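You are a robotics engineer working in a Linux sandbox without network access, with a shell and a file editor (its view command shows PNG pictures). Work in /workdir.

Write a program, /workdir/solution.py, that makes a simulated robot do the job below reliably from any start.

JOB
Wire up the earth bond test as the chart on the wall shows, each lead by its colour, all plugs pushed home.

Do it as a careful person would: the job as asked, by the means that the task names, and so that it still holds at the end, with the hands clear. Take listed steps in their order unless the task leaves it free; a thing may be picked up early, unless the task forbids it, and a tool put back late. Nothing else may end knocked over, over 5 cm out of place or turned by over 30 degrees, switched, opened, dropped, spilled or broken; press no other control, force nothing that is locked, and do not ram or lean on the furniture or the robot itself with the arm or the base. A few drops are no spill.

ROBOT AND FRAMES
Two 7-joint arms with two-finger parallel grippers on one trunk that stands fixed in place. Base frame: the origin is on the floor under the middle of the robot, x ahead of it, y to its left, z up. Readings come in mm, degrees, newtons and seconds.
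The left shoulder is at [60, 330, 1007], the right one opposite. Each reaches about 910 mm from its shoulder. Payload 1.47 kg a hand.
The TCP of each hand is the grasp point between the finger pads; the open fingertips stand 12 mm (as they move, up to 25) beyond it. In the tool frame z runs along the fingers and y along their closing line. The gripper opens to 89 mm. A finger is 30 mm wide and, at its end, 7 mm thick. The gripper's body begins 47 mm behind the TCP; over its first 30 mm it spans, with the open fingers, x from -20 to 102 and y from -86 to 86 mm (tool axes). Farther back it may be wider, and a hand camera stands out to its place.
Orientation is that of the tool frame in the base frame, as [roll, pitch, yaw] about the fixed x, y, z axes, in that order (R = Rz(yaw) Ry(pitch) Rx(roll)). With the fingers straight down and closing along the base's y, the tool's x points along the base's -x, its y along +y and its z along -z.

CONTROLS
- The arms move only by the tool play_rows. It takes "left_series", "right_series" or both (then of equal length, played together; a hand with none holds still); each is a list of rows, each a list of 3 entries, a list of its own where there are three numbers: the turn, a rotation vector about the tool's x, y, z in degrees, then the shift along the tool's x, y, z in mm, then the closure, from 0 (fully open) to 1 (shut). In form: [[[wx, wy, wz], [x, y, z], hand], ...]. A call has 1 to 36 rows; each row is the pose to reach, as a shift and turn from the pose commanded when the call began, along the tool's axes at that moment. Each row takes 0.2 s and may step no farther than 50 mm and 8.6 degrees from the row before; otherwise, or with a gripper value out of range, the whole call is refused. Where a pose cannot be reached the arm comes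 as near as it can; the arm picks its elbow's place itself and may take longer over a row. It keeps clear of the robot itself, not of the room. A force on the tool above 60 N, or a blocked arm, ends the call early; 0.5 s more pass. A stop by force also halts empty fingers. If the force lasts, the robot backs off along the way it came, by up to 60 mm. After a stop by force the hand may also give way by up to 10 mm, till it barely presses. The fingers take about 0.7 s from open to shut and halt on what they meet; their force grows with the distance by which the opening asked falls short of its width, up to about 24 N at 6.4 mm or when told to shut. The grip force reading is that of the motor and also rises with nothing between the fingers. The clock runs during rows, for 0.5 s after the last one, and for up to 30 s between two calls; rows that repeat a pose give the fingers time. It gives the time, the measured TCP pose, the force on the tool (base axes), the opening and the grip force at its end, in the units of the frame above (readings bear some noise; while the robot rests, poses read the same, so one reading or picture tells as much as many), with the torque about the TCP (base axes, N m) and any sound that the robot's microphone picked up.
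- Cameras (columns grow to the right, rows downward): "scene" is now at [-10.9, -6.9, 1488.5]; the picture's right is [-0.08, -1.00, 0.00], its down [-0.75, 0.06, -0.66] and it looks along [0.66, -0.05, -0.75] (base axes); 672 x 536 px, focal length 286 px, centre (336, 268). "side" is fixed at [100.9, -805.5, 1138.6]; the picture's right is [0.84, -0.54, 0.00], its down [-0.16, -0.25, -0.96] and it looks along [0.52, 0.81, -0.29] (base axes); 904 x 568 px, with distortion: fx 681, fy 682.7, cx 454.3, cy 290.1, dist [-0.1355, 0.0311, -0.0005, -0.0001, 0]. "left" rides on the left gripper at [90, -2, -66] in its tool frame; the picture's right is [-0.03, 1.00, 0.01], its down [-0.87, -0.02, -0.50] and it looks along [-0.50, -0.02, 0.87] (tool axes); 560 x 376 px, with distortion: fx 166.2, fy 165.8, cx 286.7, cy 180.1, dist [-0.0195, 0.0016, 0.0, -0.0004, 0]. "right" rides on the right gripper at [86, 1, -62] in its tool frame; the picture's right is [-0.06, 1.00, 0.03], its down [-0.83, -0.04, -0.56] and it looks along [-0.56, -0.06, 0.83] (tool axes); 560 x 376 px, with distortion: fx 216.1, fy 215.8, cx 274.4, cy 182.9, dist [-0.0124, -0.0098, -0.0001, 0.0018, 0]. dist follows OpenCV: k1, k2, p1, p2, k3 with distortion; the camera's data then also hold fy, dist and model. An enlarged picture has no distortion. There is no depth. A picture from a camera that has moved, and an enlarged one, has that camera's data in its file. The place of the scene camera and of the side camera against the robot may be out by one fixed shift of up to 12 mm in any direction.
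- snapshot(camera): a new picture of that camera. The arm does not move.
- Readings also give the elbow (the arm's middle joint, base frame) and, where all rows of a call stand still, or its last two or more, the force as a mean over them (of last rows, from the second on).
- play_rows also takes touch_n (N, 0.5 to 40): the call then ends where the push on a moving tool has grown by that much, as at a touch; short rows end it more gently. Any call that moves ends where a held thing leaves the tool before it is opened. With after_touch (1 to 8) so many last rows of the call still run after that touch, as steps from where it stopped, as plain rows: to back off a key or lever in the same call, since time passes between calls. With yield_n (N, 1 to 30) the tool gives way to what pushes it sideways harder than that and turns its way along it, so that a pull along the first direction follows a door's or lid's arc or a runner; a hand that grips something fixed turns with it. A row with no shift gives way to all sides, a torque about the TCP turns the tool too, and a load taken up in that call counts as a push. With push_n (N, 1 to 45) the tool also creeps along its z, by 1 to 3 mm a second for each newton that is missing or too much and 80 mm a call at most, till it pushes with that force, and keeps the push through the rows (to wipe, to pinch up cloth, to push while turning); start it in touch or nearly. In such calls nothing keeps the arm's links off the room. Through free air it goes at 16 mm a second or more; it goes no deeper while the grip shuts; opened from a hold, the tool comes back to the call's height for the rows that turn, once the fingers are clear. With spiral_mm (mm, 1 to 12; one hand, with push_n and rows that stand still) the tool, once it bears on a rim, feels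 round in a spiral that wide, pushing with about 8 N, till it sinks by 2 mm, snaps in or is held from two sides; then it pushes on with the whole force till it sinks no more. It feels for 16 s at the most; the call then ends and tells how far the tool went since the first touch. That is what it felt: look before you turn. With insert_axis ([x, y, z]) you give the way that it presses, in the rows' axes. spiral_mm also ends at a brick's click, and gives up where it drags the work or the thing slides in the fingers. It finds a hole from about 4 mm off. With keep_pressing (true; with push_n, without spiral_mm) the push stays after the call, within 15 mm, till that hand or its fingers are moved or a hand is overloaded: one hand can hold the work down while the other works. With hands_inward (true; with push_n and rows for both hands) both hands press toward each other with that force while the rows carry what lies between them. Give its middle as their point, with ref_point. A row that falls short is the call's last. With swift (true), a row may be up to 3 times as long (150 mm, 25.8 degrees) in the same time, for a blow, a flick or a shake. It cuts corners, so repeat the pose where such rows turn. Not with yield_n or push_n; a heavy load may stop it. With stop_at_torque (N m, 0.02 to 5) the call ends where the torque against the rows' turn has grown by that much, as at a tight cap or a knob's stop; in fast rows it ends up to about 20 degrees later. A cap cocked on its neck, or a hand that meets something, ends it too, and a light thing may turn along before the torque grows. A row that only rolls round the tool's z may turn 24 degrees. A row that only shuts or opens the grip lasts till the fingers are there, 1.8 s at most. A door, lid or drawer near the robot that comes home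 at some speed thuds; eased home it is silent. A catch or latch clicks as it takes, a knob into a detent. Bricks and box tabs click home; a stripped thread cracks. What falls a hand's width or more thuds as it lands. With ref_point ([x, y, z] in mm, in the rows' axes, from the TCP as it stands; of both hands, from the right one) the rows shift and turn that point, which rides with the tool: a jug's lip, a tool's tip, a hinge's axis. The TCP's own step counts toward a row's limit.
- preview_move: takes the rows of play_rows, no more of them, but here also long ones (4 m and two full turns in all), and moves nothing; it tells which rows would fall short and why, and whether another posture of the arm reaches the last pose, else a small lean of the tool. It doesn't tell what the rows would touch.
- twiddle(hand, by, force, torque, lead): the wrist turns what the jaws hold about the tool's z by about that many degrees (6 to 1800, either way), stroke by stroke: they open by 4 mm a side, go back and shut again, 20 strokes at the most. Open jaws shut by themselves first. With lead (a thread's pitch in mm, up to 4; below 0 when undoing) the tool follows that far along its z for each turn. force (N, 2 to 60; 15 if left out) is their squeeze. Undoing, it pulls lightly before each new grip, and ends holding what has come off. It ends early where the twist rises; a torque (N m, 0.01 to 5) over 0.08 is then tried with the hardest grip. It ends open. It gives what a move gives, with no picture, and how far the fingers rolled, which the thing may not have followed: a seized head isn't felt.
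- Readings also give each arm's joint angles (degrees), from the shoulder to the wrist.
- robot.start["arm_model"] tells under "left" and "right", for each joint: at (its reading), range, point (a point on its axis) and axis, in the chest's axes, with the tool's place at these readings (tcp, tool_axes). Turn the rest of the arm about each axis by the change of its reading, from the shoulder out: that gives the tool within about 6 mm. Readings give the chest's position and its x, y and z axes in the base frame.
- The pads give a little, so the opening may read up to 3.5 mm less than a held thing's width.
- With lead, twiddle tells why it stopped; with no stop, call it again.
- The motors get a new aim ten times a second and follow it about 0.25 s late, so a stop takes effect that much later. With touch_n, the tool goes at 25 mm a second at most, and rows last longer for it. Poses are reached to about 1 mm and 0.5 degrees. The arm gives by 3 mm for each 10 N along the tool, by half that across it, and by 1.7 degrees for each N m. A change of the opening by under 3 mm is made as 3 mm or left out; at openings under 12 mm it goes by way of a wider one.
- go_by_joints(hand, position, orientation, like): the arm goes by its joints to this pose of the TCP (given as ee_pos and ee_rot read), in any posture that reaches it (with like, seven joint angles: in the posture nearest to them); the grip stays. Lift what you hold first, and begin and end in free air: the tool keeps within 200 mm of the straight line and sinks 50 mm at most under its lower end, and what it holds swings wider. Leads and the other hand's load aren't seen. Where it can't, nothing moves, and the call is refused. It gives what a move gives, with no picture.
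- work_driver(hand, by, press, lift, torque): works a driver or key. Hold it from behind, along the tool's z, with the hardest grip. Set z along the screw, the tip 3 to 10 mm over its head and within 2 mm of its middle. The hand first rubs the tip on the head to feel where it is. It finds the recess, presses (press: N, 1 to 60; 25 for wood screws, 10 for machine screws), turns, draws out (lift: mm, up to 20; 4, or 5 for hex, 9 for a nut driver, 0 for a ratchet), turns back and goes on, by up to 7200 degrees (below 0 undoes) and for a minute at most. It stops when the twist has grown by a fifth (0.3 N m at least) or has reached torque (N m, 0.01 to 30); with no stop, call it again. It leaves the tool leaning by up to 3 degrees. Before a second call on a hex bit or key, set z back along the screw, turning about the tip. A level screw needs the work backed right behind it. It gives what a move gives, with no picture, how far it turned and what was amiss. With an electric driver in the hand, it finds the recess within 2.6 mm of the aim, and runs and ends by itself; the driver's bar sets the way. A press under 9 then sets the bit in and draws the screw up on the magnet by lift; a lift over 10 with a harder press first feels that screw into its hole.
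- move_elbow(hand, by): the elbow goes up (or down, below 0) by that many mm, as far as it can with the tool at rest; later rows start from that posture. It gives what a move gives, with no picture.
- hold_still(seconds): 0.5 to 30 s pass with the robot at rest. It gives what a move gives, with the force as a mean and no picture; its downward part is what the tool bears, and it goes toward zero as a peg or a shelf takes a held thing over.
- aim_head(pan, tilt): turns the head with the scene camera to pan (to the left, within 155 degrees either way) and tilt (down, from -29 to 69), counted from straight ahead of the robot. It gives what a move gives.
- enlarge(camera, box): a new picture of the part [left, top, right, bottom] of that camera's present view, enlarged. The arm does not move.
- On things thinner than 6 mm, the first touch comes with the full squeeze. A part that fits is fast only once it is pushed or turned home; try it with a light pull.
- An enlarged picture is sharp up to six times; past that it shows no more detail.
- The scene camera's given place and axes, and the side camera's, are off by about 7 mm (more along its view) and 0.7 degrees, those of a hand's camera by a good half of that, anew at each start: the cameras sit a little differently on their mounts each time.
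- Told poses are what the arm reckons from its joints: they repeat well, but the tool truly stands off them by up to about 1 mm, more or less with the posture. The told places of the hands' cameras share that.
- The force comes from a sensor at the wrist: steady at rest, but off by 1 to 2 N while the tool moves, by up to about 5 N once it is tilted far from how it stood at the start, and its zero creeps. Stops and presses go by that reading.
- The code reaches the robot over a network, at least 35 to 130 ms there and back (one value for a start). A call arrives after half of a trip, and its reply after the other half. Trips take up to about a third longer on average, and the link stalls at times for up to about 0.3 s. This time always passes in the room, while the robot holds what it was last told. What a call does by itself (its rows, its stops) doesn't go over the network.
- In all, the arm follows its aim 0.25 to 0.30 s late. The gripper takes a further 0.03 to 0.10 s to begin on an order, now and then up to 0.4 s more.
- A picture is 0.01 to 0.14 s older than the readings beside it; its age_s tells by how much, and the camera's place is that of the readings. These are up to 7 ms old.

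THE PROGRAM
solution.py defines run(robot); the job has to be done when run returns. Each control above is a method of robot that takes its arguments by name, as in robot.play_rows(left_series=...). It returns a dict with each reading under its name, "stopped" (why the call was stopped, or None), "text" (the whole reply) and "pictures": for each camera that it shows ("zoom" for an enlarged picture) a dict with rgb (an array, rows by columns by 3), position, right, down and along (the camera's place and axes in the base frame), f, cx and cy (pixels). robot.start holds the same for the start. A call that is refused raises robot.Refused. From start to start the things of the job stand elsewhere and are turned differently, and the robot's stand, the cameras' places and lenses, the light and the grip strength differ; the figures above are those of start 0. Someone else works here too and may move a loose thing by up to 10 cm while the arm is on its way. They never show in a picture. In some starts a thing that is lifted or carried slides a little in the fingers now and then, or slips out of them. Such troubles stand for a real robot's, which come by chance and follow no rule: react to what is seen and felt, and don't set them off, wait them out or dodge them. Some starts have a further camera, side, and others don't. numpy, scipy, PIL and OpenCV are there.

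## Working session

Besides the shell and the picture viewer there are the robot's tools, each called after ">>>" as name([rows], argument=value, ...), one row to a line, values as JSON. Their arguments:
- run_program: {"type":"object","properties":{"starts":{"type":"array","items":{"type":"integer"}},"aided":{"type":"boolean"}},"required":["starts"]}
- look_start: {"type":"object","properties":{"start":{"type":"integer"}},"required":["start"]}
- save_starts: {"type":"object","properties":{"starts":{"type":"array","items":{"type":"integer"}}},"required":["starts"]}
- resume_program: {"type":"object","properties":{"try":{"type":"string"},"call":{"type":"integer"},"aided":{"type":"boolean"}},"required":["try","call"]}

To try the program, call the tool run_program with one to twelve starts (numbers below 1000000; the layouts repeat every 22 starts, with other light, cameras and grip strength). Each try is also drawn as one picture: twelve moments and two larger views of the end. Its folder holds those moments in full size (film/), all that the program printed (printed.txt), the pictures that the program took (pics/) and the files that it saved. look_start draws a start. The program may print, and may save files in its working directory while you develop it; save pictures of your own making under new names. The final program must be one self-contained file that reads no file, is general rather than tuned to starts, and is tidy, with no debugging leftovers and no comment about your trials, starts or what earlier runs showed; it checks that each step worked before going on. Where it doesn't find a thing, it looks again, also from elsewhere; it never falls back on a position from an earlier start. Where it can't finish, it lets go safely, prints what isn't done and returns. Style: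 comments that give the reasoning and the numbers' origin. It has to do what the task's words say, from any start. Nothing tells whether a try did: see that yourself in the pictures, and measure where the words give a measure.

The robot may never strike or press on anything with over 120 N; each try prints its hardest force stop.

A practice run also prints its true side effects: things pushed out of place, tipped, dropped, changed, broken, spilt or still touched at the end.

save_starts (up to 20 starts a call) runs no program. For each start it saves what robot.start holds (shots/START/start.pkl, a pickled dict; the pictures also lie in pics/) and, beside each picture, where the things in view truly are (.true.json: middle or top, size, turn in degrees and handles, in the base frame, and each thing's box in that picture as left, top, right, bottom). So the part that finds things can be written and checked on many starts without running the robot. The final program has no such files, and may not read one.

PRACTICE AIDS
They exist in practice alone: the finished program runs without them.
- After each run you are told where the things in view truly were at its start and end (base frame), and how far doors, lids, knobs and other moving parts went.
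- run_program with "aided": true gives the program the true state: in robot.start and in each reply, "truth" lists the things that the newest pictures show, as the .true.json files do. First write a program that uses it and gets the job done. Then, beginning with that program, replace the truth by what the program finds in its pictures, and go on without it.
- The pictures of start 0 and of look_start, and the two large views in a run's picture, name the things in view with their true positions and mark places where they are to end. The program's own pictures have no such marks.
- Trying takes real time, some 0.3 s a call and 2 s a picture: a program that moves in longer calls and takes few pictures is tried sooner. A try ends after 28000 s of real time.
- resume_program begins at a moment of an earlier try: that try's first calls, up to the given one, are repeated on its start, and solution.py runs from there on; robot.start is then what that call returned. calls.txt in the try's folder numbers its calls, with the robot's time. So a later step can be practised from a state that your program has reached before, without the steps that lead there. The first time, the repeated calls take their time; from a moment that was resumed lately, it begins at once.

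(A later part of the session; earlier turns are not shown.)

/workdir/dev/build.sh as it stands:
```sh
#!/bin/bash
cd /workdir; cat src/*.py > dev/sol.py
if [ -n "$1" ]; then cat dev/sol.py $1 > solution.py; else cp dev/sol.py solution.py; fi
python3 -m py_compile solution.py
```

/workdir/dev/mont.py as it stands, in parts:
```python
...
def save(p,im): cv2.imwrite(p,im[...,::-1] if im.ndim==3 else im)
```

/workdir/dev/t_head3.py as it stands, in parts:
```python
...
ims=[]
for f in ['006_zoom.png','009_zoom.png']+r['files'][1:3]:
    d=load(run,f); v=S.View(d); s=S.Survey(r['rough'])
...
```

```bash
cd /workdir; python3 - <<'EOF'
import itertools
L=[l.split() for l in open('runs/031_start2220/calls.txt')]
out=[]
for k,g in itertools.groupby(L,key=lambda l:l[3]):
    g=list(g)
    if k=='play_rows' and len(g)>8: out.append(f"{g[0][0]}:{len(g)}")
print(out)
EOF
cat dev/tail_dbg.py; cat dev/resume.sh; cat dev/brief.py; ls runs/031_start2220/pics/*.png | sed 's/.*\///; s/_zoom.png//' | tr '\n' ' '
```

```text
['61:12', '80:27', '114:12', '133:25', '165:25', '197:25', '229:14', '250:28', '285:28', '320:26', '353:75', '435:27', '469:26', '502:75', '584:27']


# ================= debugging
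import pickle,time,traceback
np.set_printoptions(precision=1,suppress=True,linewidth=220)
_LOG=[];_S={'t':0,'n':0,'truth':None,'job':None,'calls':0,'k':0}
def _log(*a):
    _LOG.append(f"[{_S['calls']} {_S['t']:.0f}s] "+' '.join(str(x) for x in a));open('log.txt','w').write('\n'.join(_LOG)+'\n')
class _R:
    def __init__(s,r): s._r=r;s.start=r.start;s.Refused=r.Refused
    def __getattr__(s,n):
        f=getattr(s._r,n)
        def g(**k):
            r=f(**k);_S['calls']+=1;_S['t']=r.get('time',_S['t'])
            if r.get('truth'): _S['truth']=r['truth']
            _S['last']=r
            if n in('play_rows','go_by_joints'):
                ex=[l[:150] for l in r['text'].split('\n') if not l.startswith(('stops so far','left_','right_','chest','head pan','time')) and 'joints allow' not in l and 'as much as was asked' not in l and l!='heard: snap']
                if ex: _log('   ',n,ex)
            return r
        return g
def _true(c=None):
    out=[]
    for t in _S['truth'] or []:
        if 'plug' in t['name'] and (c is None or t['name'].startswith(c)): out.append((t['name'].split()[0],np.array(t['centre']),t.get('yaw',0)+90,t.get('tilt',0)))
    return out
def _near(p,c=None):
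    T=_true(c)
    return min(T,key=lambda x:norm(x[1]-p)) if T else None
def _wrap(o,n,before=None,after=None):
    f=getattr(o,n) if not isinstance(o,dict) else o[n]
    def g(*a,**k):
        if before: before(*a,**k)
        try: r=f(*a,**k)
        except Trouble as e:
            if n in('step','push_again','prepare','check_depths'): _log('TROUBLE',e)
            raise
        if after: after(r,*a,**k)
        return r
    if isinstance(o,dict): o[n]=g
    else: setattr(o,n,g)
def _dump(v): return dict(rgb=cv2.imencode('.png',v.rgb.astype(np.uint8))[1],f=v.focal,cx=v.centre[0]+.5,cy=v.centre[1]+.5,position=v.frame[:3,3],right=v.frame[:3,0],down=v.frame[:3,1],along=v.frame[:3,2])
def _map(r,self,views,*a):
    if len(views)==2: _S['n']+=1;_S['k']=0
    else: _S['k']+=1
    pickle.dump(([_dump(v) for v in views],a,dict(_S['job'].seated),_S['truth']),open(f"m{_S['n']:02d}{'fnopqrstuvwxyz'[_S['k']]}.pkl",'wb'))
_wrap(BenchMap,'__init__',after=_map)
_wrap(Job,'__init__',after=lambda r,s,*a:_S.update(job=s))
def _loc(p): return within(_S['job'].row,p).round()
def _state(s):
    pickle.dump(dict(row=s.row,wiring=s.wiring,seated=s.seated,sv=[(c.survey.row,c.survey.correction,c.survey.deviations) for c in [s.head,*s.arms]]),open(f"state{_S['calls']}.pkl",'wb'))
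def _ov(far,s,*a):
    _state(s)
    o=[f"{i}{'S' if i in s.seated else 'O'}:{v:.2f}" for c in s.wiring for i in s.wiring[c] for v in [sticks_in(far,c,s.head.survey.socket(i))] if (v<1.05 if i in s.seated else v>0.6)]
    if o: _log("  seats?",*o)
_wrap(Job,'overview',after=_ov)
_wrap(Job,'choose',after=lambda r,s,far,plugs:_log(f"#{_S['n']}",r[0].colour,_loc(r[0].middle),round(yaw_of(r[0].frame)),'->',r[1].socket,'HIDDEN'*r[0].hidden,'|',' '.join(f"{c[:3]}"+''.join(f" {p.quality:.2f}" for p in g) for c,g in plugs.items())))
def _insp(r,*a):
    p,holds=r;t=_near(p.middle,p.colour)
    _log('  seen lying',p.lying,f'pitch {pitch_of(p.frame):.0f}','' if t is None else f"err {within(p.frame,t[1])+[13,0,0]} {wrap(t[2]-yaw_of(p.frame)):.0f} tilt {t[3]}",' '.join(f"{h.back:.0f}:{h.clutter:.1f}" for h in holds))
_wrap(Job,'inspect',after=_insp)
_wrap(globals(),'pick',before=lambda p:_log('  plan',p.arm.name,'PLUG' if p.plugging else f'MOVE to {_loc(p.carry[-1][:3,3])}','back',p.hold.back,'lean',round(np.degrees(np.arccos(-p.approach[-1][2,2]))),'yaw',round(yaw_of(p.approach[-1])%360-180),round(yaw_of(p.carry[-1])%360-180)))
_wrap(globals(),'lower',after=lambda r,*a:_S.update(h=r))
def _inhand(arm):
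    t=_near(apply(arm.tool,[0,0,20]))
    return f"gap {arm.gap}"+('' if t is None else f" inhand {within(arm.tool,t[1])} tilt {t[3]}")
_wrap(globals(),'pick',after=lambda r,p:_log(f"  picked h {_S['h']:.1f}",_inhand(p.arm)))
_wrap(globals(),'carry',after=lambda r,p:_log('  carried',_inhand(p.arm),p.arm.force))
_tr=[]
def _mv(r,arm,*a,**k):
    I=_S.get('ins')
    if I and k.get('speed')==8: _tr.append(f"{I.depth():.1f}/{-I.load()[0][0]:.0f}"+(f"y{I.load()[0][1]:.0f}" if abs(I.load()[0][1])>1.5 else '')+(f"M{I.load()[1][1]*10:.0f},{I.load()[1][2]*10:.0f}" if norm(I.load()[1][1:])>.15 else '')+('*' if 'snap' in arm.heard else ''))
_wrap(Arm,'move',after=_mv)
def _ez(r,arm,*a,**k):
    if arm.hindered and (not r or norm(arm.force-arm.free_force)>4 or _S.get('verbose')): _log('   EASE',r,_loc(arm.tool[:3,3]),'gap',round(arm.gap),'F',arm.force-arm.free_force)
_wrap(Arm,'move',after=_ez)
_wrap(Insertion,'__init__',after=lambda r,s,*a:(_S.update(ins=s,h0=s.held),_tr.append('|')))
def _end(s,arm):
    I=_S.get('ins')
    if I:
        t=_near(I.socket[:3,3]);_log('  ins',f"p{_S.get('pr',0)}",' '.join(_tr),'turn',turn_vector((I.held@inv(_S['h0']))[:3,:3])[1:],'' if t is None else f"true {within(I.socket,t[1])+[13,0,0]}")
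    _S['ins']=None;_tr.clear();_S['pr']=0
_wrap(Job,'withdraw',before=_end)
_wrap(Insertion,'caught',after=lambda r,s:_S.update(pr=_S.get('pr',0)+(not r)))
_wrap(globals(),'seat_depth',after=lambda r,*a:_S.setdefault('dp',[]).append(float(r)))
_wrap(Job,'check_depths',after=lambda r,s:_log('DEPTHS',*_S.pop('dp')))
_wrap(Job,'step');_wrap(Job,'prepare');_wrap(Job,'push_again',before=lambda s,*a:_log('FINISH',a))
_run=run
def run(robot):
    try: _run(_R(robot))
    except Exception: _log(traceback.format_exc());raise
    j=_S['job'];print('seated',len(j.seated),'maps',_S['n'])
    if _S['truth']: _log('END',' '.join(f"{within(S,t[1])[0]+13:.1f}" if norm(t[1]-S[:3,3])<30 else 'MISSING' for c in j.wiring for i in j.wiring[c] for S in [j.head.survey.socket(i)] for t in [_near(S[:3,3],c)]))
#!/bin/bash
# resume.sh RUN_startN call : go on with the job from a saved state
cd /workdir
python3 - "$1" "$2" > /tmp/tail_res.py <<'PY'
import sys,base64
b=base64.b64encode(open(f'/workdir/runs/{sys.argv[1]}/state{sys.argv[2]}.pkl','rb').read()).decode()
print(f'''
import base64
def _prep(s):
    st=pickle.loads(base64.b64decode("{b}"));s.row=st['row'];s.wiring=st['wiring'];s.seated=st['seated']
    for c,v in zip([s.head,*s.arms],st['sv']): c.survey.row,c.survey.correction,c.survey.deviations=v
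Job.prepare=_prep
_run2=run
def run(robot):
    st=dict(pickle.loads(base64.b64decode("{base64.b64encode(__import__('pickle').dumps({k:v for k,v in __import__('pickle').load(open('/workdir/shots/0/start.pkl','rb')).items() if k=='arm_model'})).decode()}")),**robot.start)
    st['pictures']={{c:robot.snapshot(camera=c)['pictures'][c] for c in ('scene','left','right')}}
    robot.start=st;_run2(robot)
''')
PY
cat dev/tail_dbg.py $3 /tmp/tail_res.py > /tmp/tail_all.py; dev/build.sh /tmp/tail_all.py
# one short entry per step; details only where something is unusual
import sys,re,glob
for d in sorted(glob.glob(f'/workdir/runs/{sys.argv[1]}_start*'),key=lambda d:int(d.split('start')[1])):
    o=[];pk=None
    try: L=open(d+'/log.txt').read().split('\n')
    except FileNotFoundError: print(d,'no log');continue
    for l in L:
        l=l.split('] ',1)[-1].strip()
        if l.startswith('#'): o.append(' '+l.split()[0][1:]+l.split()[1][:3].replace('bla','K').replace('blu','B')[0].upper()+'?'*('HIDDEN' in l))
        elif l.startswith('seen lying False'): o.append('^')
        elif l.startswith('seen lying True pitch') and abs(float(l.split()[4]))>1: o.append(f"[{l.split()[4]}/{int((re.search(r'tilt ([0-9]+)',l) or [0,90])[1])-90}]")
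        elif l.startswith('plan'):
            b=re.search(r'back (\S+) lean (\S+)',l)
            if 'MOVE' in l: o.append(f"m{b[1]}")
        elif l.startswith('picked'):
            h=float(l.split()[2])
            if abs(h)>1.2: o.append(f'(h{h})')
        elif l.startswith('ins'):
            f=[int(x) for x in re.findall(r'/(-?\d+)',l.split('*')[0])]
            if not l.startswith('ins p0') or '*' not in l or max(f,default=0)>26 or l.count('|')>1: o.append('('+l.split()[1]+')'+'boot'*(l.count('|')>1)+f"{max(f,default=0)}N"+('' if '*' in l else '!nosnap'))
        elif l.startswith(('seen','carried')) or not l: pass
        else: o.append(' <'+l[:int(sys.argv[2]) if len(sys.argv)>2 else 90]+'>')
    print(d.split('start')[1]+':'+''.join(o))
000_left.png 000_right.png 000_scene.png 000_side.png 005_scene.png 006 008_scene.png 009 011 013 016 018 020 023 025 027 030 032 037 040 042 044 047 049 051 054 056 061_scene.png 062 063 064 065 069 090 091 095 131 132 135 153 154 157 189 190 193 224 225 228 259 260 263 282 283 286 319 320 323 356 357 360 391 392 395 477 478 481 512 513 516 547 548 551 631 632 636 666 667 671 675 679 
```

```bash
cd /workdir; python3 -c "
from PIL import Image
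names=[['391','395','477','481'],['547','551','631','636']]
w,h=470,340
m=Image.new('RGB',(4*w,2*h))
for j,r in enumerate(names):
  for i,n in enumerate(r):
    im=Image.open(f'runs/031_start2220/pics/{n}_zoom.png'); im.thumbnail((w,h)); m.paste(im,(i*w,j*h))
m.save('view/h2220.png')"
```

```text
(no output)
```

View /workdir/view/h2220.png

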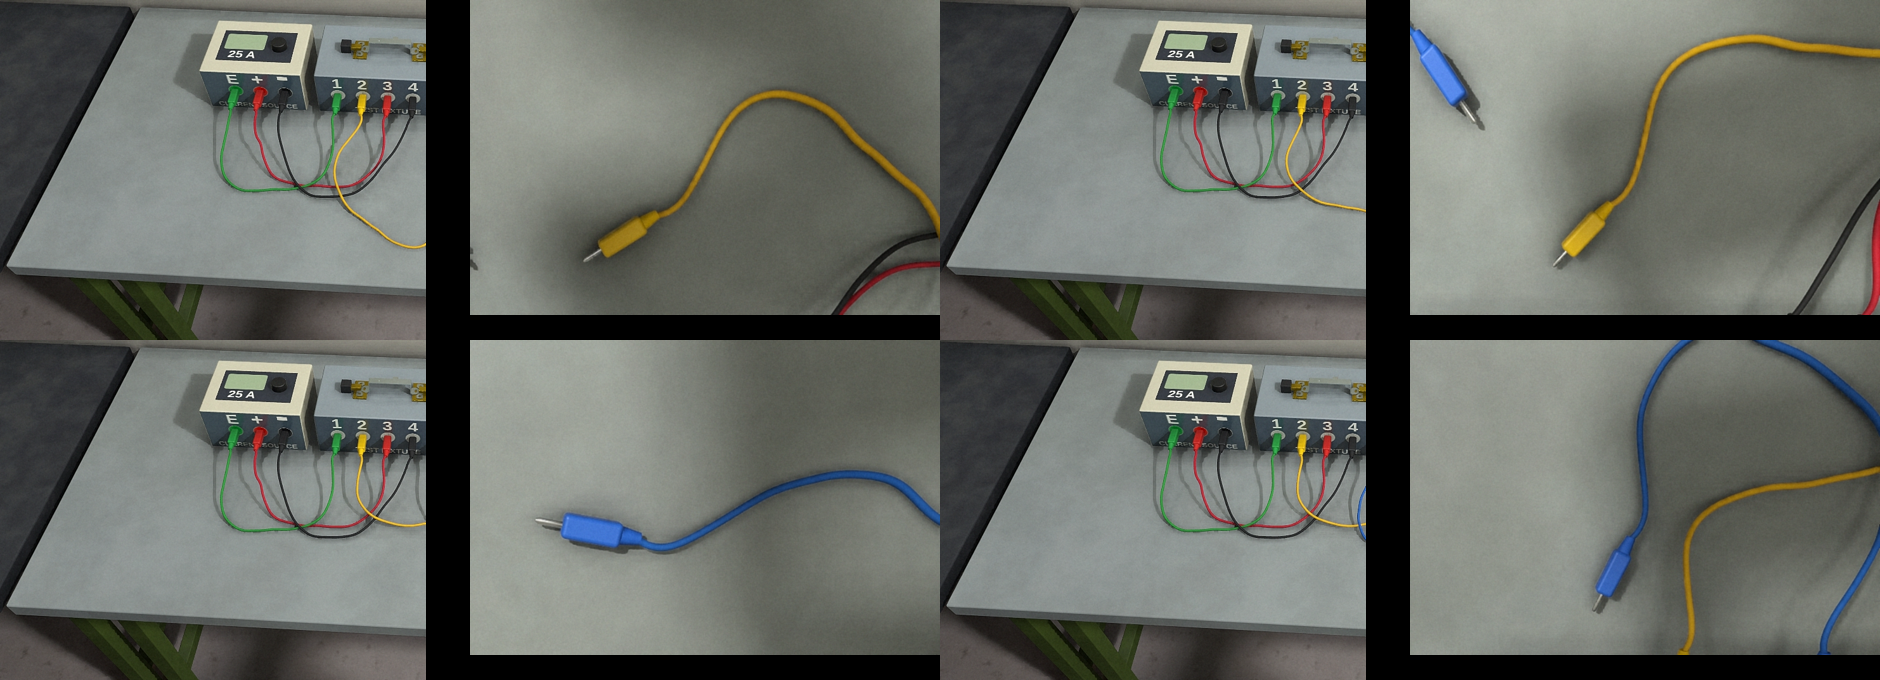

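```bash
cd /workdir; dev/build.sh dev/tail_dbg.py
```

```text
(no output)
```

>>> run_program(starts=[2219,2220], aided=true)

```text
start 2219: the program ran to its end; ended at 721 s after 411 calls; force stops 0; side effects: none; picture: runs/033_start2219/film.png
truly, at the start (base frame, mm): green lead middle [570.0, 295.0, 747.0]; green plug middle [631.0, 365.0, 751.0], turned -51.0 degrees; green plug middle [678.0, 342.0, 751.0], turned -56.0 degrees; red lead middle [420.0, 196.0, 747.0]; red plug middle [530.0, 219.0, 751.0], turned -101.0 degrees; red plug middle [513.0, 111.0, 751.0], turned -122.0 degrees; black lead middle [443.0, 20.0, 747.0]; black plug middle [515.0, 55.0, 751.0], turned -124.0 degrees; black plug middle [565.0, -9.0, 751.0], turned -88.0 degrees; yellow lead middle [409.0, -107.0, 747.0]; yellow plug middle [535.0, -146.0, 751.0], turned -115.0 degrees; yellow plug middle [446.0, -203.0, 751.0], turned -136.0 degrees; blue lead middle [435.0, -338.0, 747.0]; blue plug middle [530.0, -330.0, 751.0], turned -134.0 degrees; blue plug middle [517.0, -459.0, 751.0], turned -141.0 degrees
truly, at the end (base frame, mm): green lead middle [497.0, 101.0, 763.0]; green plug middle [603.0, 175.0, 788.0], turned -94.0 degrees; green plug middle [591.0, 10.0, 788.0], turned -94.0 degrees; red lead middle [496.0, 39.0, 764.0]; red plug middle [600.0, 135.0, 788.0], turned -94.0 degrees; red plug middle [585.0, -70.0, 788.0], turned -94.0 degrees; black lead middle [493.0, -7.0, 763.0]; black plug middle [597.0, 95.0, 788.0], turned -94.0 degrees; black plug middle [582.0, -109.0, 788.0], turned -94.0 degrees; yellow lead middle [484.0, -123.0, 763.0]; yellow plug middle [588.0, -30.0, 788.0], turned -94.0 degrees; yellow plug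 middle [573.0, -234.0, 788.0], turned -94.0 degrees; blue lead middle [472.0, -214.0, 764.0]; blue plug middle [580.0, -149.0, 788.0], turned -94.0 degrees; blue plug middle [571.0, -274.0, 788.0], turned -94.0 degrees; cleaner bottle middle [450.0, -653.0, 800.0], turned -93.0 degrees
All five leads are plugged in as the chart shows.
seated 10 maps 13

start 2220: the program ran to its end; ended at 866 s after 489 calls; force stops 0; side effects: none; picture: runs/033_start2220/film.png
truly, at the start (base frame, mm): green lead middle [404.0, 314.0, 737.0]; green plug middle [453.0, 436.0, 741.0], turned -53.0 degrees; green plug middle [527.0, 321.0, 741.0], turned -51.0 degrees; red lead middle [373.0, 160.0, 739.0]; red plug middle [491.0, 173.0, 742.0], turned -57.0 degrees; red plug middle [449.0, 172.0, 741.0], turned -82.0 degrees; black lead middle [427.0, 98.0, 738.0]; black plug middle [552.0, 60.0, 741.0], turned -120.0 degrees; black plug middle [511.0, 58.0, 741.0], turned -106.0 degrees; yellow lead middle [385.0, -7.0, 737.0]; yellow plug middle [512.0, 15.0, 741.0], turned -82.0 degrees; yellow plug middle [456.0, -47.0, 741.0], turned -88.0 degrees; blue lead middle [346.0, -241.0, 736.0]; blue plug middle [463.0, -156.0, 741.0], turned -52.0 degrees; blue plug middle [422.0, -267.0, 741.0], turned -81.0 degrees
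truly, at the end (base frame, mm): green lead middle [500.0, 257.0, 755.0]; green plug middle [600.0, 342.0, 778.0], turned -88.0 degrees; green plug middle [605.0, 178.0, 778.0], turned -88.0 degrees; red lead middle [506.0, 194.0, 757.0]; red plug middle [602.0, 302.0, 778.0], turned -88.0 degrees; red plug middle [608.0, 98.0, 778.0], turned -89.0 degrees; black lead middle [504.0, 148.0, 753.0]; black plug middle [603.0, 262.0, 778.0], turned -88.0 degrees; black plug middle [609.0, 58.0, 778.0], turned -88.0 degrees; yellow lead middle [515.0, 31.0, 756.0]; yellow plug middle [607.0, 137.0, 778.0], turned -88.0 degrees; yellow plug middle [613.0, -67.0, 778.0], turned -89.0 degrees; blue lead middle [512.0, -50.0, 754.0]; blue plug middle [610.0, 18.0, 778.0], turned -88.0 degrees; blue plug middle [614.0, -107.0, 778.0], turned -88.0 degrees; round brush middle [438.0, -498.0, 787.0], turned -145.0 degrees
All five leads are plugged in as the chart shows.
seated 10 maps 15
```

```bash
cd /workdir; dev/build.sh; python3 dev/brief.py 033; grep -n -B7 -A7 TROUBLE runs/033_start2220/log.txt | cut -c1-420; grep -E "carried|ins " runs/033_start2220/log.txt | cut -c1-150 | head -16
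```

```text
2219: 1Km60 2K 3K 4Y 5Y 6Rm60 7B 8B 9R 10R 11G 12G <DEPTHS 0.5 0.25 1.0 0.0 0.25 0.25 0.0 0.25 -0.5 0.0> <END -0.1 -0.2 -0.2 -0.4 -0.3 -0.6 -0.3 -0.6 0.3 0.3>
2220: 1Rm80 2Km4 3K 4K 5Y 6Y 7R 8Rm80 9Rm4 10R 11G 12G 13B 14B <DEPTHS 0.5 1.25 0.5 0.5 0.25 0.25 0.0 0.0 -0.5 0.0> <END -0.6 -0.9 0.1 -0.4 -0.2 -0.7 -0.2 -0.7 -1.0 -1.0>
[67 103s]   carried gap 2.4 inhand [58.1 34.3 79.7] tilt 90 [ 0.1 -0.2 -0.2]
[87 150s]   carried gap 12.0 inhand [ 9.3  0.6 21.8] tilt 90 [ 0.  -0.2 -0.3]
[108 195s]   carried gap 12.0 inhand [-6.2  0.9 23.9] tilt 90 [ 0.1 -0.1 -0.5]
[122 213s]   ins p0 | -5.8/0 -6.0/-5y-5 -6.0/-1 -6.0/4 -6.0/9 -5.3/15 -5.0/18 -4.1/21 -2.5/20 -0.1/20* -0.1/30M-3,0 turn [0.3 0.2] true [-0.6  1.1  0.
[141 251s]   carried gap 12.0 inhand [-6.5  0.8 23.7] tilt 90 [ 0.  -0.2 -0.7]
[156 270s]   ins p0 | -8.9/1 -10.4/-2y-6 -10.5/3 -9.8/4 -8.8/7 -5.8/7 -5.5/8 -4.9/13y3 -4.3/16y2 -4.0/19y2 0.3/14* 0.3/25y2M-3,1 turn [ 0.9 -0. ] true
[175 311s]   carried gap 12.0 inhand [-6.5  0.6 23.5] tilt 90 [ 0.  -0.1 -0.6]
[189 329s]   ins p0 | -5.4/-0 -5.4/-5y-6 -5.5/-0 -5.3/4 -5.2/11y2 -5.0/14y2 -4.4/17y2 -4.0/20 -1.6/18 0.3/21* 0.3/31y4M-2,0 turn [ 0.6 -0. ] true [-0.
[208 370s]   carried gap 12.0 inhand [-6.9  0.2 23.2] tilt 90 [-0.4  0.3 -0.3]
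[224 390s]   ins p0 | -6.4/-5y2 -6.5/-4y-3 -6.6/-4y2 -6.6/-0 -6.3/7y-3 -5.9/9y-2 -5.5/12 -4.9/16y-3 -4.6/17y-2 -4.2/20 -2.1/23y-2M-4,0 -0.1/16* -0.1/2
[243 434s]   carried gap 12.0 inhand [-11.6   0.2  23.6] tilt 90 [-0.2  0.  -0.4]
[259 454s]   ins p0 | -7.1/-3y2 -7.2/-4y-2 -7.2/-4 -7.3/2y-2 -7.0/5y-2 -6.1/6y-3 -5.5/10y-3 -5.3/11 -5.0/14y-2 -4.1/17y-2 -2.1/17y-2 -0.1/18* -0.1/28y
[277 490s]   carried gap 2.0 inhand [-33.9  15.6  79. ] tilt 38 [ 0.4 -0.3 -0.6]
[297 532s]   carried gap 12.0 inhand [ 8.9  0.3 21.1] tilt 90 [ 0.1 -0.1 -0.7]
[317 576s]   carried gap 12.0 inhand [-5.7  0.5 23.2] tilt 90 [ 0.2 -0.2 -0.7]
[330 593s]   ins p0 | -5.5/-1 -5.5/-5y-5 -5.5/-1 -5.5/6 -5.3/12 -4.4/17 -4.0/20 -1.7/19 0.5/19* 0.5/30y2M-2,-1 turn [-0.2  0.3] true [-0.3  0.3 -0.6]
```

```bash
cd /workdir; md5sum solution.py; grep -nE "debugging|pickle|open\(|truth" solution.py; awk 'length>120' solution.py | wc -l; python3 -m pyflakes solution.py 2>&1 | head; tail -8 solution.py
```

```text
8bc361e8103d3821a979351ce676f6b3  solution.py
0
python3.13: No module named pyflakes

def run(robot):
    job = Job(robot)
    job.work()
    if job.undone():
        print("Not done:", "; ".join(job.undone()))
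    else:
        print("All five leads are plugged in as the chart shows.")
```

>>> run_program(starts=[3300,3301,3302,3303,3304,3305,3306,3307,3308,3309,3310])

```text
start 3300: the program ran to its end; ended at 814 s after 433 calls; force stops 0; side effects: none; picture: runs/034_start3300/film.png
truly, at the start (base frame, mm): green lead middle [529.0, 266.0, 745.0]; green plug middle [632.0, 310.0, 749.0], turned -86.0 degrees; green plug middle [634.0, 247.0, 749.0], turned -75.0 degrees; red lead middle [476.0, 22.0, 747.0]; red plug middle [565.0, 113.0, 749.0], turned -55.0 degrees; red plug middle [564.0, 26.0, 749.0], turned -76.0 degrees; black lead middle [462.0, -78.0, 746.0]; black plug middle [522.0, -85.0, 749.0], turned -132.0 degrees; black plug middle [576.0, -158.0, 749.0], turned -115.0 degrees; yellow lead middle [470.0, -253.0, 745.0]; yellow plug middle [600.0, -282.0, 749.0], turned -116.0 degrees; yellow plug middle [523.0, -325.0, 749.0], turned -105.0 degrees; blue lead middle [548.0, -408.0, 745.0]; blue plug middle [683.0, -395.0, 749.0], turned -96.0 degrees; blue plug middle [618.0, -447.0, 749.0], turned -90.0 degrees
truly, at the end (base frame, mm): green lead middle [579.0, 80.0, 762.0]; green plug middle [682.0, 163.0, 785.0], turned -90.0 degrees; green plug middle [680.0, -2.0, 786.0], turned -90.0 degrees; red lead middle [583.0, 28.0, 761.0]; red plug middle [682.0, 123.0, 786.0], turned -90.0 degrees; red plug middle [680.0, -82.0, 786.0], turned -91.0 degrees; black lead middle [583.0, -29.0, 762.0]; black plug middle [681.0, 83.0, 786.0], turned -90.0 degrees; black plug middle [680.0, -122.0, 786.0], turned -91.0 degrees; yellow lead middle [582.0, -141.0, 762.0]; yellow plug middle [681.0, -42.0, 786.0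], turned -90.0 degrees; yellow plug middle [680.0, -247.0, 786.0], turned -90.0 degrees; blue lead middle [577.0, -224.0, 762.0]; blue plug middle [680.0, -162.0, 786.0], turned -90.0 degrees; blue plug middle [679.0, -287.0, 786.0], turned -90.0 degrees; round brush middle [441.0, -676.0, 793.0], turned -44.0 degrees
All five leads are plugged in as the chart shows.

start 3301: the program ran to its end; ended at 769 s after 381 calls; force stops 0; side effects: none; picture: runs/034_start3301/film.png
truly, at the start (base frame, mm): green lead middle [447.0, 297.0, 734.0]; green plug middle [487.0, 259.0, 738.0], turned -160.0 degrees; green plug middle [551.0, 226.0, 738.0], turned -99.0 degrees; red lead middle [518.0, 33.0, 735.0]; red plug middle [611.0, 66.0, 738.0], turned -82.0 degrees; red plug middle [628.0, 40.0, 738.0], turned -75.0 degrees; black lead middle [568.0, -38.0, 736.0]; black plug middle [632.0, -50.0, 738.0], turned -137.0 degrees; black plug middle [682.0, -117.0, 738.0], turned -126.0 degrees; yellow lead middle [513.0, -137.0, 735.0]; yellow plug middle [628.0, -145.0, 738.0], turned -69.0 degrees; yellow plug middle [578.0, -197.0, 738.0], turned -130.0 degrees; blue lead middle [657.0, -445.0, 734.0]; blue plug middle [703.0, -335.0, 738.0], turned -27.0 degrees; blue plug middle [747.0, -393.0, 738.0], turned -31.0 degrees
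truly, at the end (base frame, mm): green lead middle [557.0, 159.0, 750.0]; green plug middle [649.0, 228.0, 775.0], turned -84.0 degrees; green plug middle [666.0, 64.0, 775.0], turned -84.0 degrees; red lead middle [586.0, 102.0, 758.0]; red plug middle [653.0, 189.0, 775.0], turned -84.0 degrees; red plug middle [674.0, -15.0, 775.0], turned -85.0 degrees; black lead middle [583.0, 22.0, 754.0]; black plug middle [657.0, 148.0, 775.0], turned -83.0 degrees; black plug middle [679.0, -55.0, 775.0], turned -84.0 degrees; yellow lead middle [588.0, -79.0, 751.0]; yellow plug middle [670.0, 24.0, 775.0], turned -84.0 degrees; yellow plug middle [692.0, -179.0, 775.0], turned -84.0 degrees; blue lead middle [588.0, -164.0, 750.0]; blue plug middle [683.0, -95.0, 775.0], turned -84.0 degrees; blue plug middle [696.0, -219.0, 775.0], turned -84.0 degrees; card cover middle [447.0, 695.0, 746.0], turned -100.0 degrees
All five leads are plugged in as the chart shows.

start 3302: the program ran to its end; ended at 823 s after 439 calls; force stops 0; side effects: none; picture: runs/034_start3302/film.png
truly, at the start (base frame, mm): green lead middle [423.0, 368.0, 745.0]; green plug middle [549.0, 371.0, 748.0], turned -102.0 degrees; green plug middle [490.0, 275.0, 748.0], turned -131.0 degrees; red lead middle [379.0, 124.0, 746.0]; red plug middle [412.0, 211.0, 748.0], turned -14.0 degrees; red plug middle [450.0, 208.0, 748.0], turned -39.0 degrees; black lead middle [419.0, 105.0, 745.0]; black plug middle [484.0, 138.0, 748.0], turned -74.0 degrees; black plug middle [553.0, 124.0, 748.0], turned -82.0 degrees; yellow lead middle [413.0, -123.0, 745.0]; yellow plug middle [499.0, -49.0, 748.0], turned -51.0 degrees; yellow plug middle [515.0, -106.0, 748.0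], turned -63.0 degrees; blue lead middle [511.0, -219.0, 745.0]; blue plug middle [581.0, -226.0, 748.0], turned -119.0 degrees; blue plug middle [636.0, -265.0, 748.0], turned -107.0 degrees
truly, at the end (base frame, mm): green lead middle [507.0, 245.0, 761.0]; green plug middle [603.0, 335.0, 785.0], turned -87.0 degrees; green plug middle [613.0, 170.0, 785.0], turned -87.0 degrees; red lead middle [515.0, 187.0, 761.0]; red plug middle [606.0, 295.0, 785.0], turned -86.0 degrees; red plug middle [617.0, 91.0, 785.0], turned -87.0 degrees; black lead middle [517.0, 148.0, 759.0]; black plug middle [608.0, 255.0, 785.0], turned -86.0 degrees; black plug middle [620.0, 51.0, 785.0], turned -87.0 degrees; yellow lead middle [524.0, 25.0, 761.0]; yellow plug middle [615.0, 130.0, 785.0], turned -86.0 degrees; yellow plug middle [627.0, -74.0, 785.0], turned -87.0 degrees; blue lead middle [523.0, -53.0, 761.0]; blue plug middle [622.0, 11.0, 785.0], turned -87.0 degrees; blue plug middle [629.0, -114.0, 786.0], turned -87.0 degrees; round brush middle [409.0, -528.0, 792.0], turned -147.0 degrees
All five leads are plugged in as the chart shows.

start 3303: the program ran to its end; ended at 938 s after 530 calls; force stops 0; side effects: none; picture: runs/034_start3303/film.png
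truly, at the start (base frame, mm): green lead middle [444.0, 285.0, 750.0]; green plug middle [552.0, 359.0, 754.0], turned -73.0 degrees; green plug middle [522.0, 264.0, 754.0], turned -43.0 degrees; red lead middle [498.0, 145.0, 756.0]; red plug middle [525.0, 88.0, 754.0], turned -170.0 degrees; red plug middle [591.0, 65.0, 755.0], turned -132.0 degrees; black lead middle [461.0, -75.0, 750.0]; black plug middle [551.0, -14.0, 754.0], turned -71.0 degrees; black plug middle [569.0, -67.0, 754.0], turned -71.0 degrees; yellow lead middle [377.0, -53.0, 751.0]; yellow plug middle [448.0, -60.0, 754.0], turned -139.0 degrees; yellow plug middle [482.0, -93.0, 754.0], turned -83.0 degrees; blue lead middle [508.0, -275.0, 750.0]; blue plug middle [568.0, -318.0, 754.0], turned -157.0 degrees; blue plug middle [574.0, -392.0, 754.0], turned -151.0 degrees
truly, at the end (base frame, mm): green lead middle [500.0, 147.0, 767.0]; green plug middle [594.0, 228.0, 791.0], turned -87.0 degrees; green plug middle [604.0, 64.0, 791.0], turned -87.0 degrees; red lead middle [508.0, 81.0, 768.0]; red plug middle [596.0, 188.0, 791.0], turned -87.0 degrees; red plug middle [608.0, -16.0, 791.0], turned -87.0 degrees; black lead middle [508.0, 38.0, 766.0]; black plug middle [599.0, 148.0, 791.0], turned -87.0 degrees; black plug middle [610.0, -56.0, 791.0], turned -87.0 degrees; yellow lead middle [518.0, -81.0, 766.0]; yellow plug middle [606.0, 24.0, 791.0], turned -87.0 degrees; yellow plug middle [618.0, -181.0, 791.0], turned -87.0 degrees; blue lead middle [514.0, -168.0, 767.0]; blue plug middle [613.0, -96.0, 791.0], turned -87.0 degrees; blue plug middle [620.0, -221.0, 791.0], turned -87.0 degrees; round brush middle [399.0, -632.0, 797.0], turned -87.0 degrees
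Trying again: the pin didn't find the hole.
All five leads are plugged in as the chart shows.

start 3304: the program ran to its end; ended at 706 s after 369 calls; force stops 0; side effects: none; picture: runs/034_start3304/film.png
truly, at the start (base frame, mm): green lead middle [357.0, 411.0, 741.0]; green plug middle [439.0, 481.0, 744.0], turned -64.0 degrees; green plug middle [463.0, 431.0, 744.0], turned -64.0 degrees; red lead middle [361.0, 340.0, 743.0]; red plug middle [477.0, 387.0, 745.0], turned -113.0 degrees; red plug middle [456.0, 290.0, 744.0], turned -91.0 degrees; black lead middle [430.0, 213.0, 741.0]; black plug middle [553.0, 245.0, 744.0], turned -84.0 degrees; black plug middle [512.0, 145.0, 744.0], turned -125.0 degrees; yellow lead middle [459.0, -61.0, 741.0]; yellow plug middle [577.0, -22.0, 744.0], turned -86.0 degrees; yellow plug middle [546.0, -82.0, 744.0], turned -78.0 degrees; blue lead middle [464.0, -253.0, 741.0]; blue plug middle [507.0, -138.0, 744.0], turned -27.0 degrees; blue plug middle [592.0, -247.0, 744.0], turned -78.0 degrees
truly, at the end (base frame, mm): green lead middle [475.0, 276.0, 757.0]; green plug middle [571.0, 365.0, 782.0], turned -87.0 degrees; green plug middle [580.0, 201.0, 781.0], turned -87.0 degrees; red lead middle [482.0, 207.0, 758.0]; red plug middle [573.0, 325.0, 781.0], turned -87.0 degrees; red plug middle [584.0, 121.0, 781.0], turned -87.0 degrees; black lead middle [486.0, 174.0, 754.0]; black plug middle [575.0, 285.0, 781.0], turned -87.0 degrees; black plug middle [587.0, 81.0, 781.0], turned -87.0 degrees; yellow lead middle [491.0, 52.0, 756.0]; yellow plug middle [582.0, 161.0, 781.0], turned -87.0 degrees; yellow plug middle [593.0, -44.0, 781.0], turned -87.0 degrees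; blue lead middle [490.0, -21.0, 757.0]; blue plug middle [589.0, 41.0, 781.0], turned -87.0 degrees; blue plug middle [595.0, -84.0, 782.0], turned -87.0 degrees; round brush middle [395.0, -588.0, 788.0], turned -67.0 degrees
All five leads are plugged in as the chart shows.

start 3305: the program ran to its end; ended at 761 s after 413 calls; force stops 0; side effects: none; picture: runs/034_start3305/film.png
truly, at the start (base frame, mm): green lead middle [463.0, 326.0, 752.0]; green plug middle [562.0, 307.0, 756.0], turned -95.0 degrees; green plug middle [550.0, 280.0, 756.0], turned -103.0 degrees; red lead middle [482.0, 160.0, 752.0]; red plug middle [591.0, 147.0, 756.0], turned -134.0 degrees; red plug middle [563.0, 84.0, 756.0], turned -106.0 degrees; black lead middle [361.0, 3.0, 753.0]; black plug middle [475.0, 9.0, 756.0], turned -112.0 degrees; black plug middle [440.0, -12.0, 756.0], turned -72.0 degrees; yellow lead middle [353.0, -94.0, 753.0]; yellow plug middle [436.0, -156.0, 756.0], turned -126.0 degrees; yellow plug middle [402.0, -180.0, 756.0], turned -127.0 degrees; blue lead middle [343.0, -297.0, 752.0]; blue plug middle [481.0, -263.0, 756.0], turned -105.0 degrees; blue plug middle [410.0, -378.0, 756.0], turned -109.0 degrees; cleaner bottle middle [421.0, -571.0, 803.0], turned -59.0 degrees
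truly, at the end (base frame, mm): green lead middle [505.0, 161.0, 769.0]; green plug middle [610.0, 232.0, 793.0], turned -94.0 degrees; green plug middle [597.0, 68.0, 793.0], turned -95.0 degrees; red lead middle [505.0, 97.0, 764.0]; red plug middle [607.0, 193.0, 793.0], turned -95.0 degrees; red plug middle [591.0, -12.0, 792.0], turned -95.0 degrees; black lead middle [506.0, 77.0, 768.0]; black plug middle [604.0, 153.0, 792.0], turned -94.0 degrees; black plug middle [588.0, -51.0, 792.0], turned -95.0 degrees; yellow lead middle [493.0, -54.0, 771.0]; yellow plug middle [594.0, 28.0, 793.0], turned -94.0 degrees; yellow plug middle [578.0, -176.0, 793.0], turned -95.0 degrees; blue lead middle [477.0, -156.0, 769.0]; blue plug middle [585.0, -92.0, 792.0], turned -94.0 degrees; blue plug middle [575.0, -216.0, 793.0], turned -94.0 degrees; cleaner bottle middle [421.0, -571.0, 803.0], turned -59.0 degrees
All five leads are plugged in as the chart shows.

start 3306: the program ran to its end; ended at 774 s after 408 calls; force stops 0; side effects: none; picture: runs/034_start3306/film.png
truly, at the start (base frame, mm): green lead middle [401.0, 289.0, 742.0]; green plug middle [490.0, 367.0, 745.0], turned -71.0 degrees; green plug middle [525.0, 252.0, 745.0], turned -79.0 degrees; red lead middle [467.0, 47.0, 742.0]; red plug middle [566.0, 91.0, 745.0], turned -81.0 degrees; red plug middle [574.0, 35.0, 746.0], turned -80.0 degrees; black lead middle [506.0, -39.0, 743.0]; black plug middle [608.0, -3.0, 745.0], turned -86.0 degrees; black plug middle [612.0, -59.0, 745.0], turned -86.0 degrees; yellow lead middle [488.0, -272.0, 742.0]; yellow plug middle [594.0, -201.0, 745.0], turned -65.0 degrees; yellow plug middle [551.0, -263.0, 745.0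], turned -47.0 degrees; blue lead middle [465.0, -420.0, 742.0]; blue plug middle [568.0, -363.0, 745.0], turned -75.0 degrees; blue plug middle [536.0, -418.0, 745.0], turned -49.0 degrees
truly, at the end (base frame, mm): green lead middle [558.0, 136.0, 759.0]; green plug middle [656.0, 218.0, 783.0], turned -88.0 degrees; green plug middle [664.0, 53.0, 782.0], turned -87.0 degrees; red lead middle [566.0, 76.0, 757.0]; red plug middle [658.0, 178.0, 782.0], turned -87.0 degrees; red plug middle [668.0, -27.0, 782.0], turned -88.0 degrees; black lead middle [567.0, 28.0, 757.0]; black plug middle [660.0, 138.0, 782.0], turned -87.0 degrees; black plug middle [670.0, -67.0, 782.0], turned -87.0 degrees; yellow lead middle [579.0, -100.0, 758.0]; yellow plug middle [666.0, 13.0, 782.0], turned -87.0 degrees; yellow plug middle [675.0, -192.0, 782.0], turned -88.0 degrees; blue lead middle [581.0, -168.0, 759.0]; blue plug middle [671.0, -107.0, 782.0], turned -87.0 degrees; blue plug middle [677.0, -232.0, 782.0], turned -88.0 degrees; round brush middle [519.0, -721.0, 793.0], turned -32.0 degrees
All five leads are plugged in as the chart shows.

start 3307: the program ran to its end; ended at 613 s after 327 calls; force stops 0; side effects: none; picture: runs/034_start3307/film.png
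truly, at the start (base frame, mm): green lead middle [396.0, 210.0, 748.0]; green plug middle [487.0, 291.0, 752.0], turned -51.0 degrees; green plug middle [502.0, 165.0, 752.0], turned -80.0 degrees; red lead middle [430.0, -18.0, 748.0]; red plug middle [524.0, 32.0, 752.0], turned -58.0 degrees; red plug middle [513.0, -41.0, 752.0], turned -121.0 degrees; black lead middle [377.0, -135.0, 750.0]; black plug middle [490.0, -104.0, 752.0], turned -97.0 degrees; black plug middle [464.0, -128.0, 752.0], turned -69.0 degrees; yellow lead middle [406.0, -227.0, 750.0]; yellow plug middle [512.0, -205.0, 752.0], turned -93.0 degrees; yellow plug middle [509.0, -261.0, 752.0], turned -93.0 degrees; blue lead middle [387.0, -409.0, 748.0]; blue plug middle [472.0, -381.0, 752.0], turned -101.0 degrees; blue plug middle [510.0, -455.0, 752.0], turned -96.0 degrees
truly, at the end (base frame, mm): green lead middle [521.0, 77.0, 764.0]; green plug middle [623.0, 142.0, 789.0], turned -94.0 degrees; green plug middle [611.0, -22.0, 789.0], turned -94.0 degrees; red lead middle [522.0, 6.0, 761.0]; red plug middle [620.0, 102.0, 789.0], turned -94.0 degrees; red plug middle [606.0, -102.0, 789.0], turned -94.0 degrees; black lead middle [525.0, -13.0, 768.0]; black plug middle [617.0, 62.0, 789.0], turned -94.0 degrees; black plug middle [603.0, -142.0, 789.0], turned -94.0 degrees; yellow lead middle [507.0, -144.0, 766.0]; yellow plug middle [609.0, -62.0, 789.0], turned -93.0 degrees; yellow plug middle [594.0, -267.0, 789.0], turned -94.0 degrees; blue lead middle [494.0, -236.0, 765.0]; blue plug middle [600.0, -182.0, 789.0], turned -94.0 degrees; blue plug middle [592.0, -307.0, 789.0], turned -94.0 degrees; round brush middle [316.0, -733.0, 795.0], turned -71.0 degrees
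All five leads are plugged in as the chart shows.

start 3308: the program ran to its end; ended at 718 s after 387 calls; force stops 0; side effects: none; picture: runs/034_start3308/film.png
truly, at the start (base frame, mm): green lead middle [389.0, 226.0, 738.0]; green plug middle [446.0, 320.0, 740.0], turned -52.0 degrees; green plug middle [491.0, 258.0, 740.0], turned -34.0 degrees; red lead middle [461.0, 160.0, 738.0]; red plug middle [557.0, 205.0, 740.0], turned -95.0 degrees; red plug middle [558.0, 162.0, 740.0], turned -44.0 degrees; black lead middle [423.0, -16.0, 737.0]; black plug middle [497.0, 61.0, 740.0], turned -71.0 degrees; black plug middle [529.0, -7.0, 740.0], turned -52.0 degrees; yellow lead middle [457.0, -176.0, 737.0]; yellow plug middle [544.0, -113.0, 740.0], turned -56.0 degrees; yellow plug middle [553.0, -148.0, 740.0], turned -66.0 degrees; blue lead middle [502.0, -288.0, 737.0]; blue plug middle [605.0, -253.0, 740.0], turned -89.0 degrees; blue plug middle [612.0, -329.0, 740.0], turned -113.0 degrees
truly, at the end (base frame, mm): green lead middle [522.0, 241.0, 754.0]; green plug middle [620.0, 329.0, 777.0], turned -89.0 degrees; green plug middle [624.0, 164.0, 777.0], turned -89.0 degrees; red lead middle [525.0, 189.0, 753.0]; red plug middle [621.0, 289.0, 777.0], turned -88.0 degrees; red plug middle [626.0, 84.0, 777.0], turned -89.0 degrees; black lead middle [530.0, 148.0, 754.0]; black plug middle [622.0, 249.0, 777.0], turned -88.0 degrees; black plug middle [627.0, 44.0, 777.0], turned -89.0 degrees; yellow lead middle [531.0, 22.0, 752.0]; yellow plug middle [625.0, 124.0, 777.0], turned -88.0 degrees; yellow plug middle [631.0, -81.0, 777.0], turned -89.0 degrees; blue lead middle [525.0, -64.0, 754.0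]; blue plug middle [628.0, 4.0, 777.0], turned -88.0 degrees; blue plug middle [632.0, -121.0, 777.0], turned -89.0 degrees; round brush middle [428.0, -522.0, 785.0], turned -49.0 degrees
All five leads are plugged in as the chart shows.

start 3309: the program ran to its end; ended at 710 s after 396 calls; force stops 0; side effects: none; picture: runs/034_start3309/film.png
truly, at the start (base frame, mm): green lead middle [454.0, 519.0, 734.0]; green plug middle [546.0, 537.0, 738.0], turned -143.0 degrees; green plug middle [545.0, 464.0, 738.0], turned -90.0 degrees; red lead middle [518.0, 246.0, 734.0]; red plug middle [576.0, 376.0, 738.0], turned -28.0 degrees; red plug middle [626.0, 242.0, 738.0], turned -53.0 degrees; black lead middle [496.0, 197.0, 736.0]; black plug middle [598.0, 109.0, 738.0], turned -132.0 degrees; black plug middle [509.0, 118.0, 738.0], turned -169.0 degrees; yellow lead middle [534.0, -35.0, 734.0]; yellow plug middle [646.0, -43.0, 738.0], turned -113.0 degrees; yellow plug middle [618.0, -108.0, 738.0], turned -101.0 degrees; blue lead middle [432.0, -267.0, 732.0]; blue plug middle [505.0, -161.0, 738.0], turned -56.0 degrees; blue plug middle [515.0, -243.0, 738.0], turned -42.0 degrees
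truly, at the end (base frame, mm): green lead middle [570.0, 253.0, 751.0]; green plug middle [659.0, 357.0, 775.0], turned -85.0 degrees; green plug middle [674.0, 192.0, 775.0], turned -85.0 degrees; red lead middle [576.0, 208.0, 750.0]; red plug middle [663.0, 317.0, 775.0], turned -84.0 degrees; red plug middle [682.0, 113.0, 775.0], turned -85.0 degrees; black lead middle [580.0, 164.0, 749.0]; black plug middle [666.0, 277.0, 775.0], turned -84.0 degrees; black plug middle [686.0, 73.0, 775.0], turned -85.0 degrees; yellow lead middle [590.0, 46.0, 751.0]; yellow plug middle [678.0, 152.0, 775.0], turned -84.0 degrees; yellow plug middle [698.0, -52.0, 775.0], turned -85.0 degrees; blue lead middle [595.0, -42.0, 751.0]; blue plug middle [689.0, 33.0, 775.0], turned -84.0 degrees; blue plug middle [701.0, -91.0, 775.0], turned -85.0 degrees; round brush middle [499.0, -548.0, 787.0], turned -87.0 degrees
All five leads are plugged in as the chart shows.

start 3310: the program ran to its end; ended at 962 s after 499 calls; force stops 0; side effects: none; picture: runs/034_start3310/film.png
truly, at the start (base frame, mm): green lead middle [492.0, 508.0, 744.0]; green plug middle [560.0, 579.0, 747.0], turned -67.0 degrees; green plug middle [604.0, 540.0, 747.0], turned -43.0 degrees; red lead middle [536.0, 391.0, 745.0]; red plug middle [640.0, 445.0, 747.0], turned -100.0 degrees; red plug middle [646.0, 327.0, 747.0], turned -104.0 degrees; black lead middle [558.0, 45.0, 744.0]; black plug middle [637.0, 75.0, 747.0], turned -92.0 degrees; black plug middle [676.0, 57.0, 747.0], turned -76.0 degrees; yellow lead middle [447.0, 103.0, 743.0]; yellow plug middle [560.0, 165.0, 747.0], turned -57.0 degrees; yellow plug middle [534.0, 74.0, 747.0], turned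 -86.0 degrees; blue lead middle [648.0, -222.0, 744.0]; blue plug middle [734.0, -161.0, 747.0], turned -80.0 degrees; blue plug middle [764.0, -224.0, 747.0], turned -66.0 degrees
truly, at the end (base frame, mm): green lead middle [584.0, 329.0, 762.0]; green plug middle [677.0, 419.0, 784.0], turned -83.0 degrees; green plug middle [697.0, 255.0, 784.0], turned -83.0 degrees; red lead middle [594.0, 260.0, 760.0]; red plug middle [682.0, 379.0, 784.0], turned -83.0 degrees; red plug middle [706.0, 175.0, 784.0], turned -83.0 degrees; black lead middle [602.0, 239.0, 761.0]; black plug middle [687.0, 339.0, 784.0], turned -83.0 degrees; black plug middle [710.0, 136.0, 784.0], turned -84.0 degrees; yellow lead middle [617.0, 109.0, 759.0]; yellow plug middle [701.0, 215.0, 784.0], turned -83.0 degrees; yellow plug middle [725.0, 12.0, 784.0], turned -84.0 degrees; blue lead middle [619.0, 23.0, 760.0]; blue plug middle [715.0, 96.0, 784.0], turned -83.0 degrees; blue plug middle [729.0, -28.0, 784.0], turned -83.0 degrees; round brush middle [585.0, -557.0, 795.0], turned -65.0 degrees
Trying again: the lead is caught.
All five leads are plugged in as the chart shows.
```

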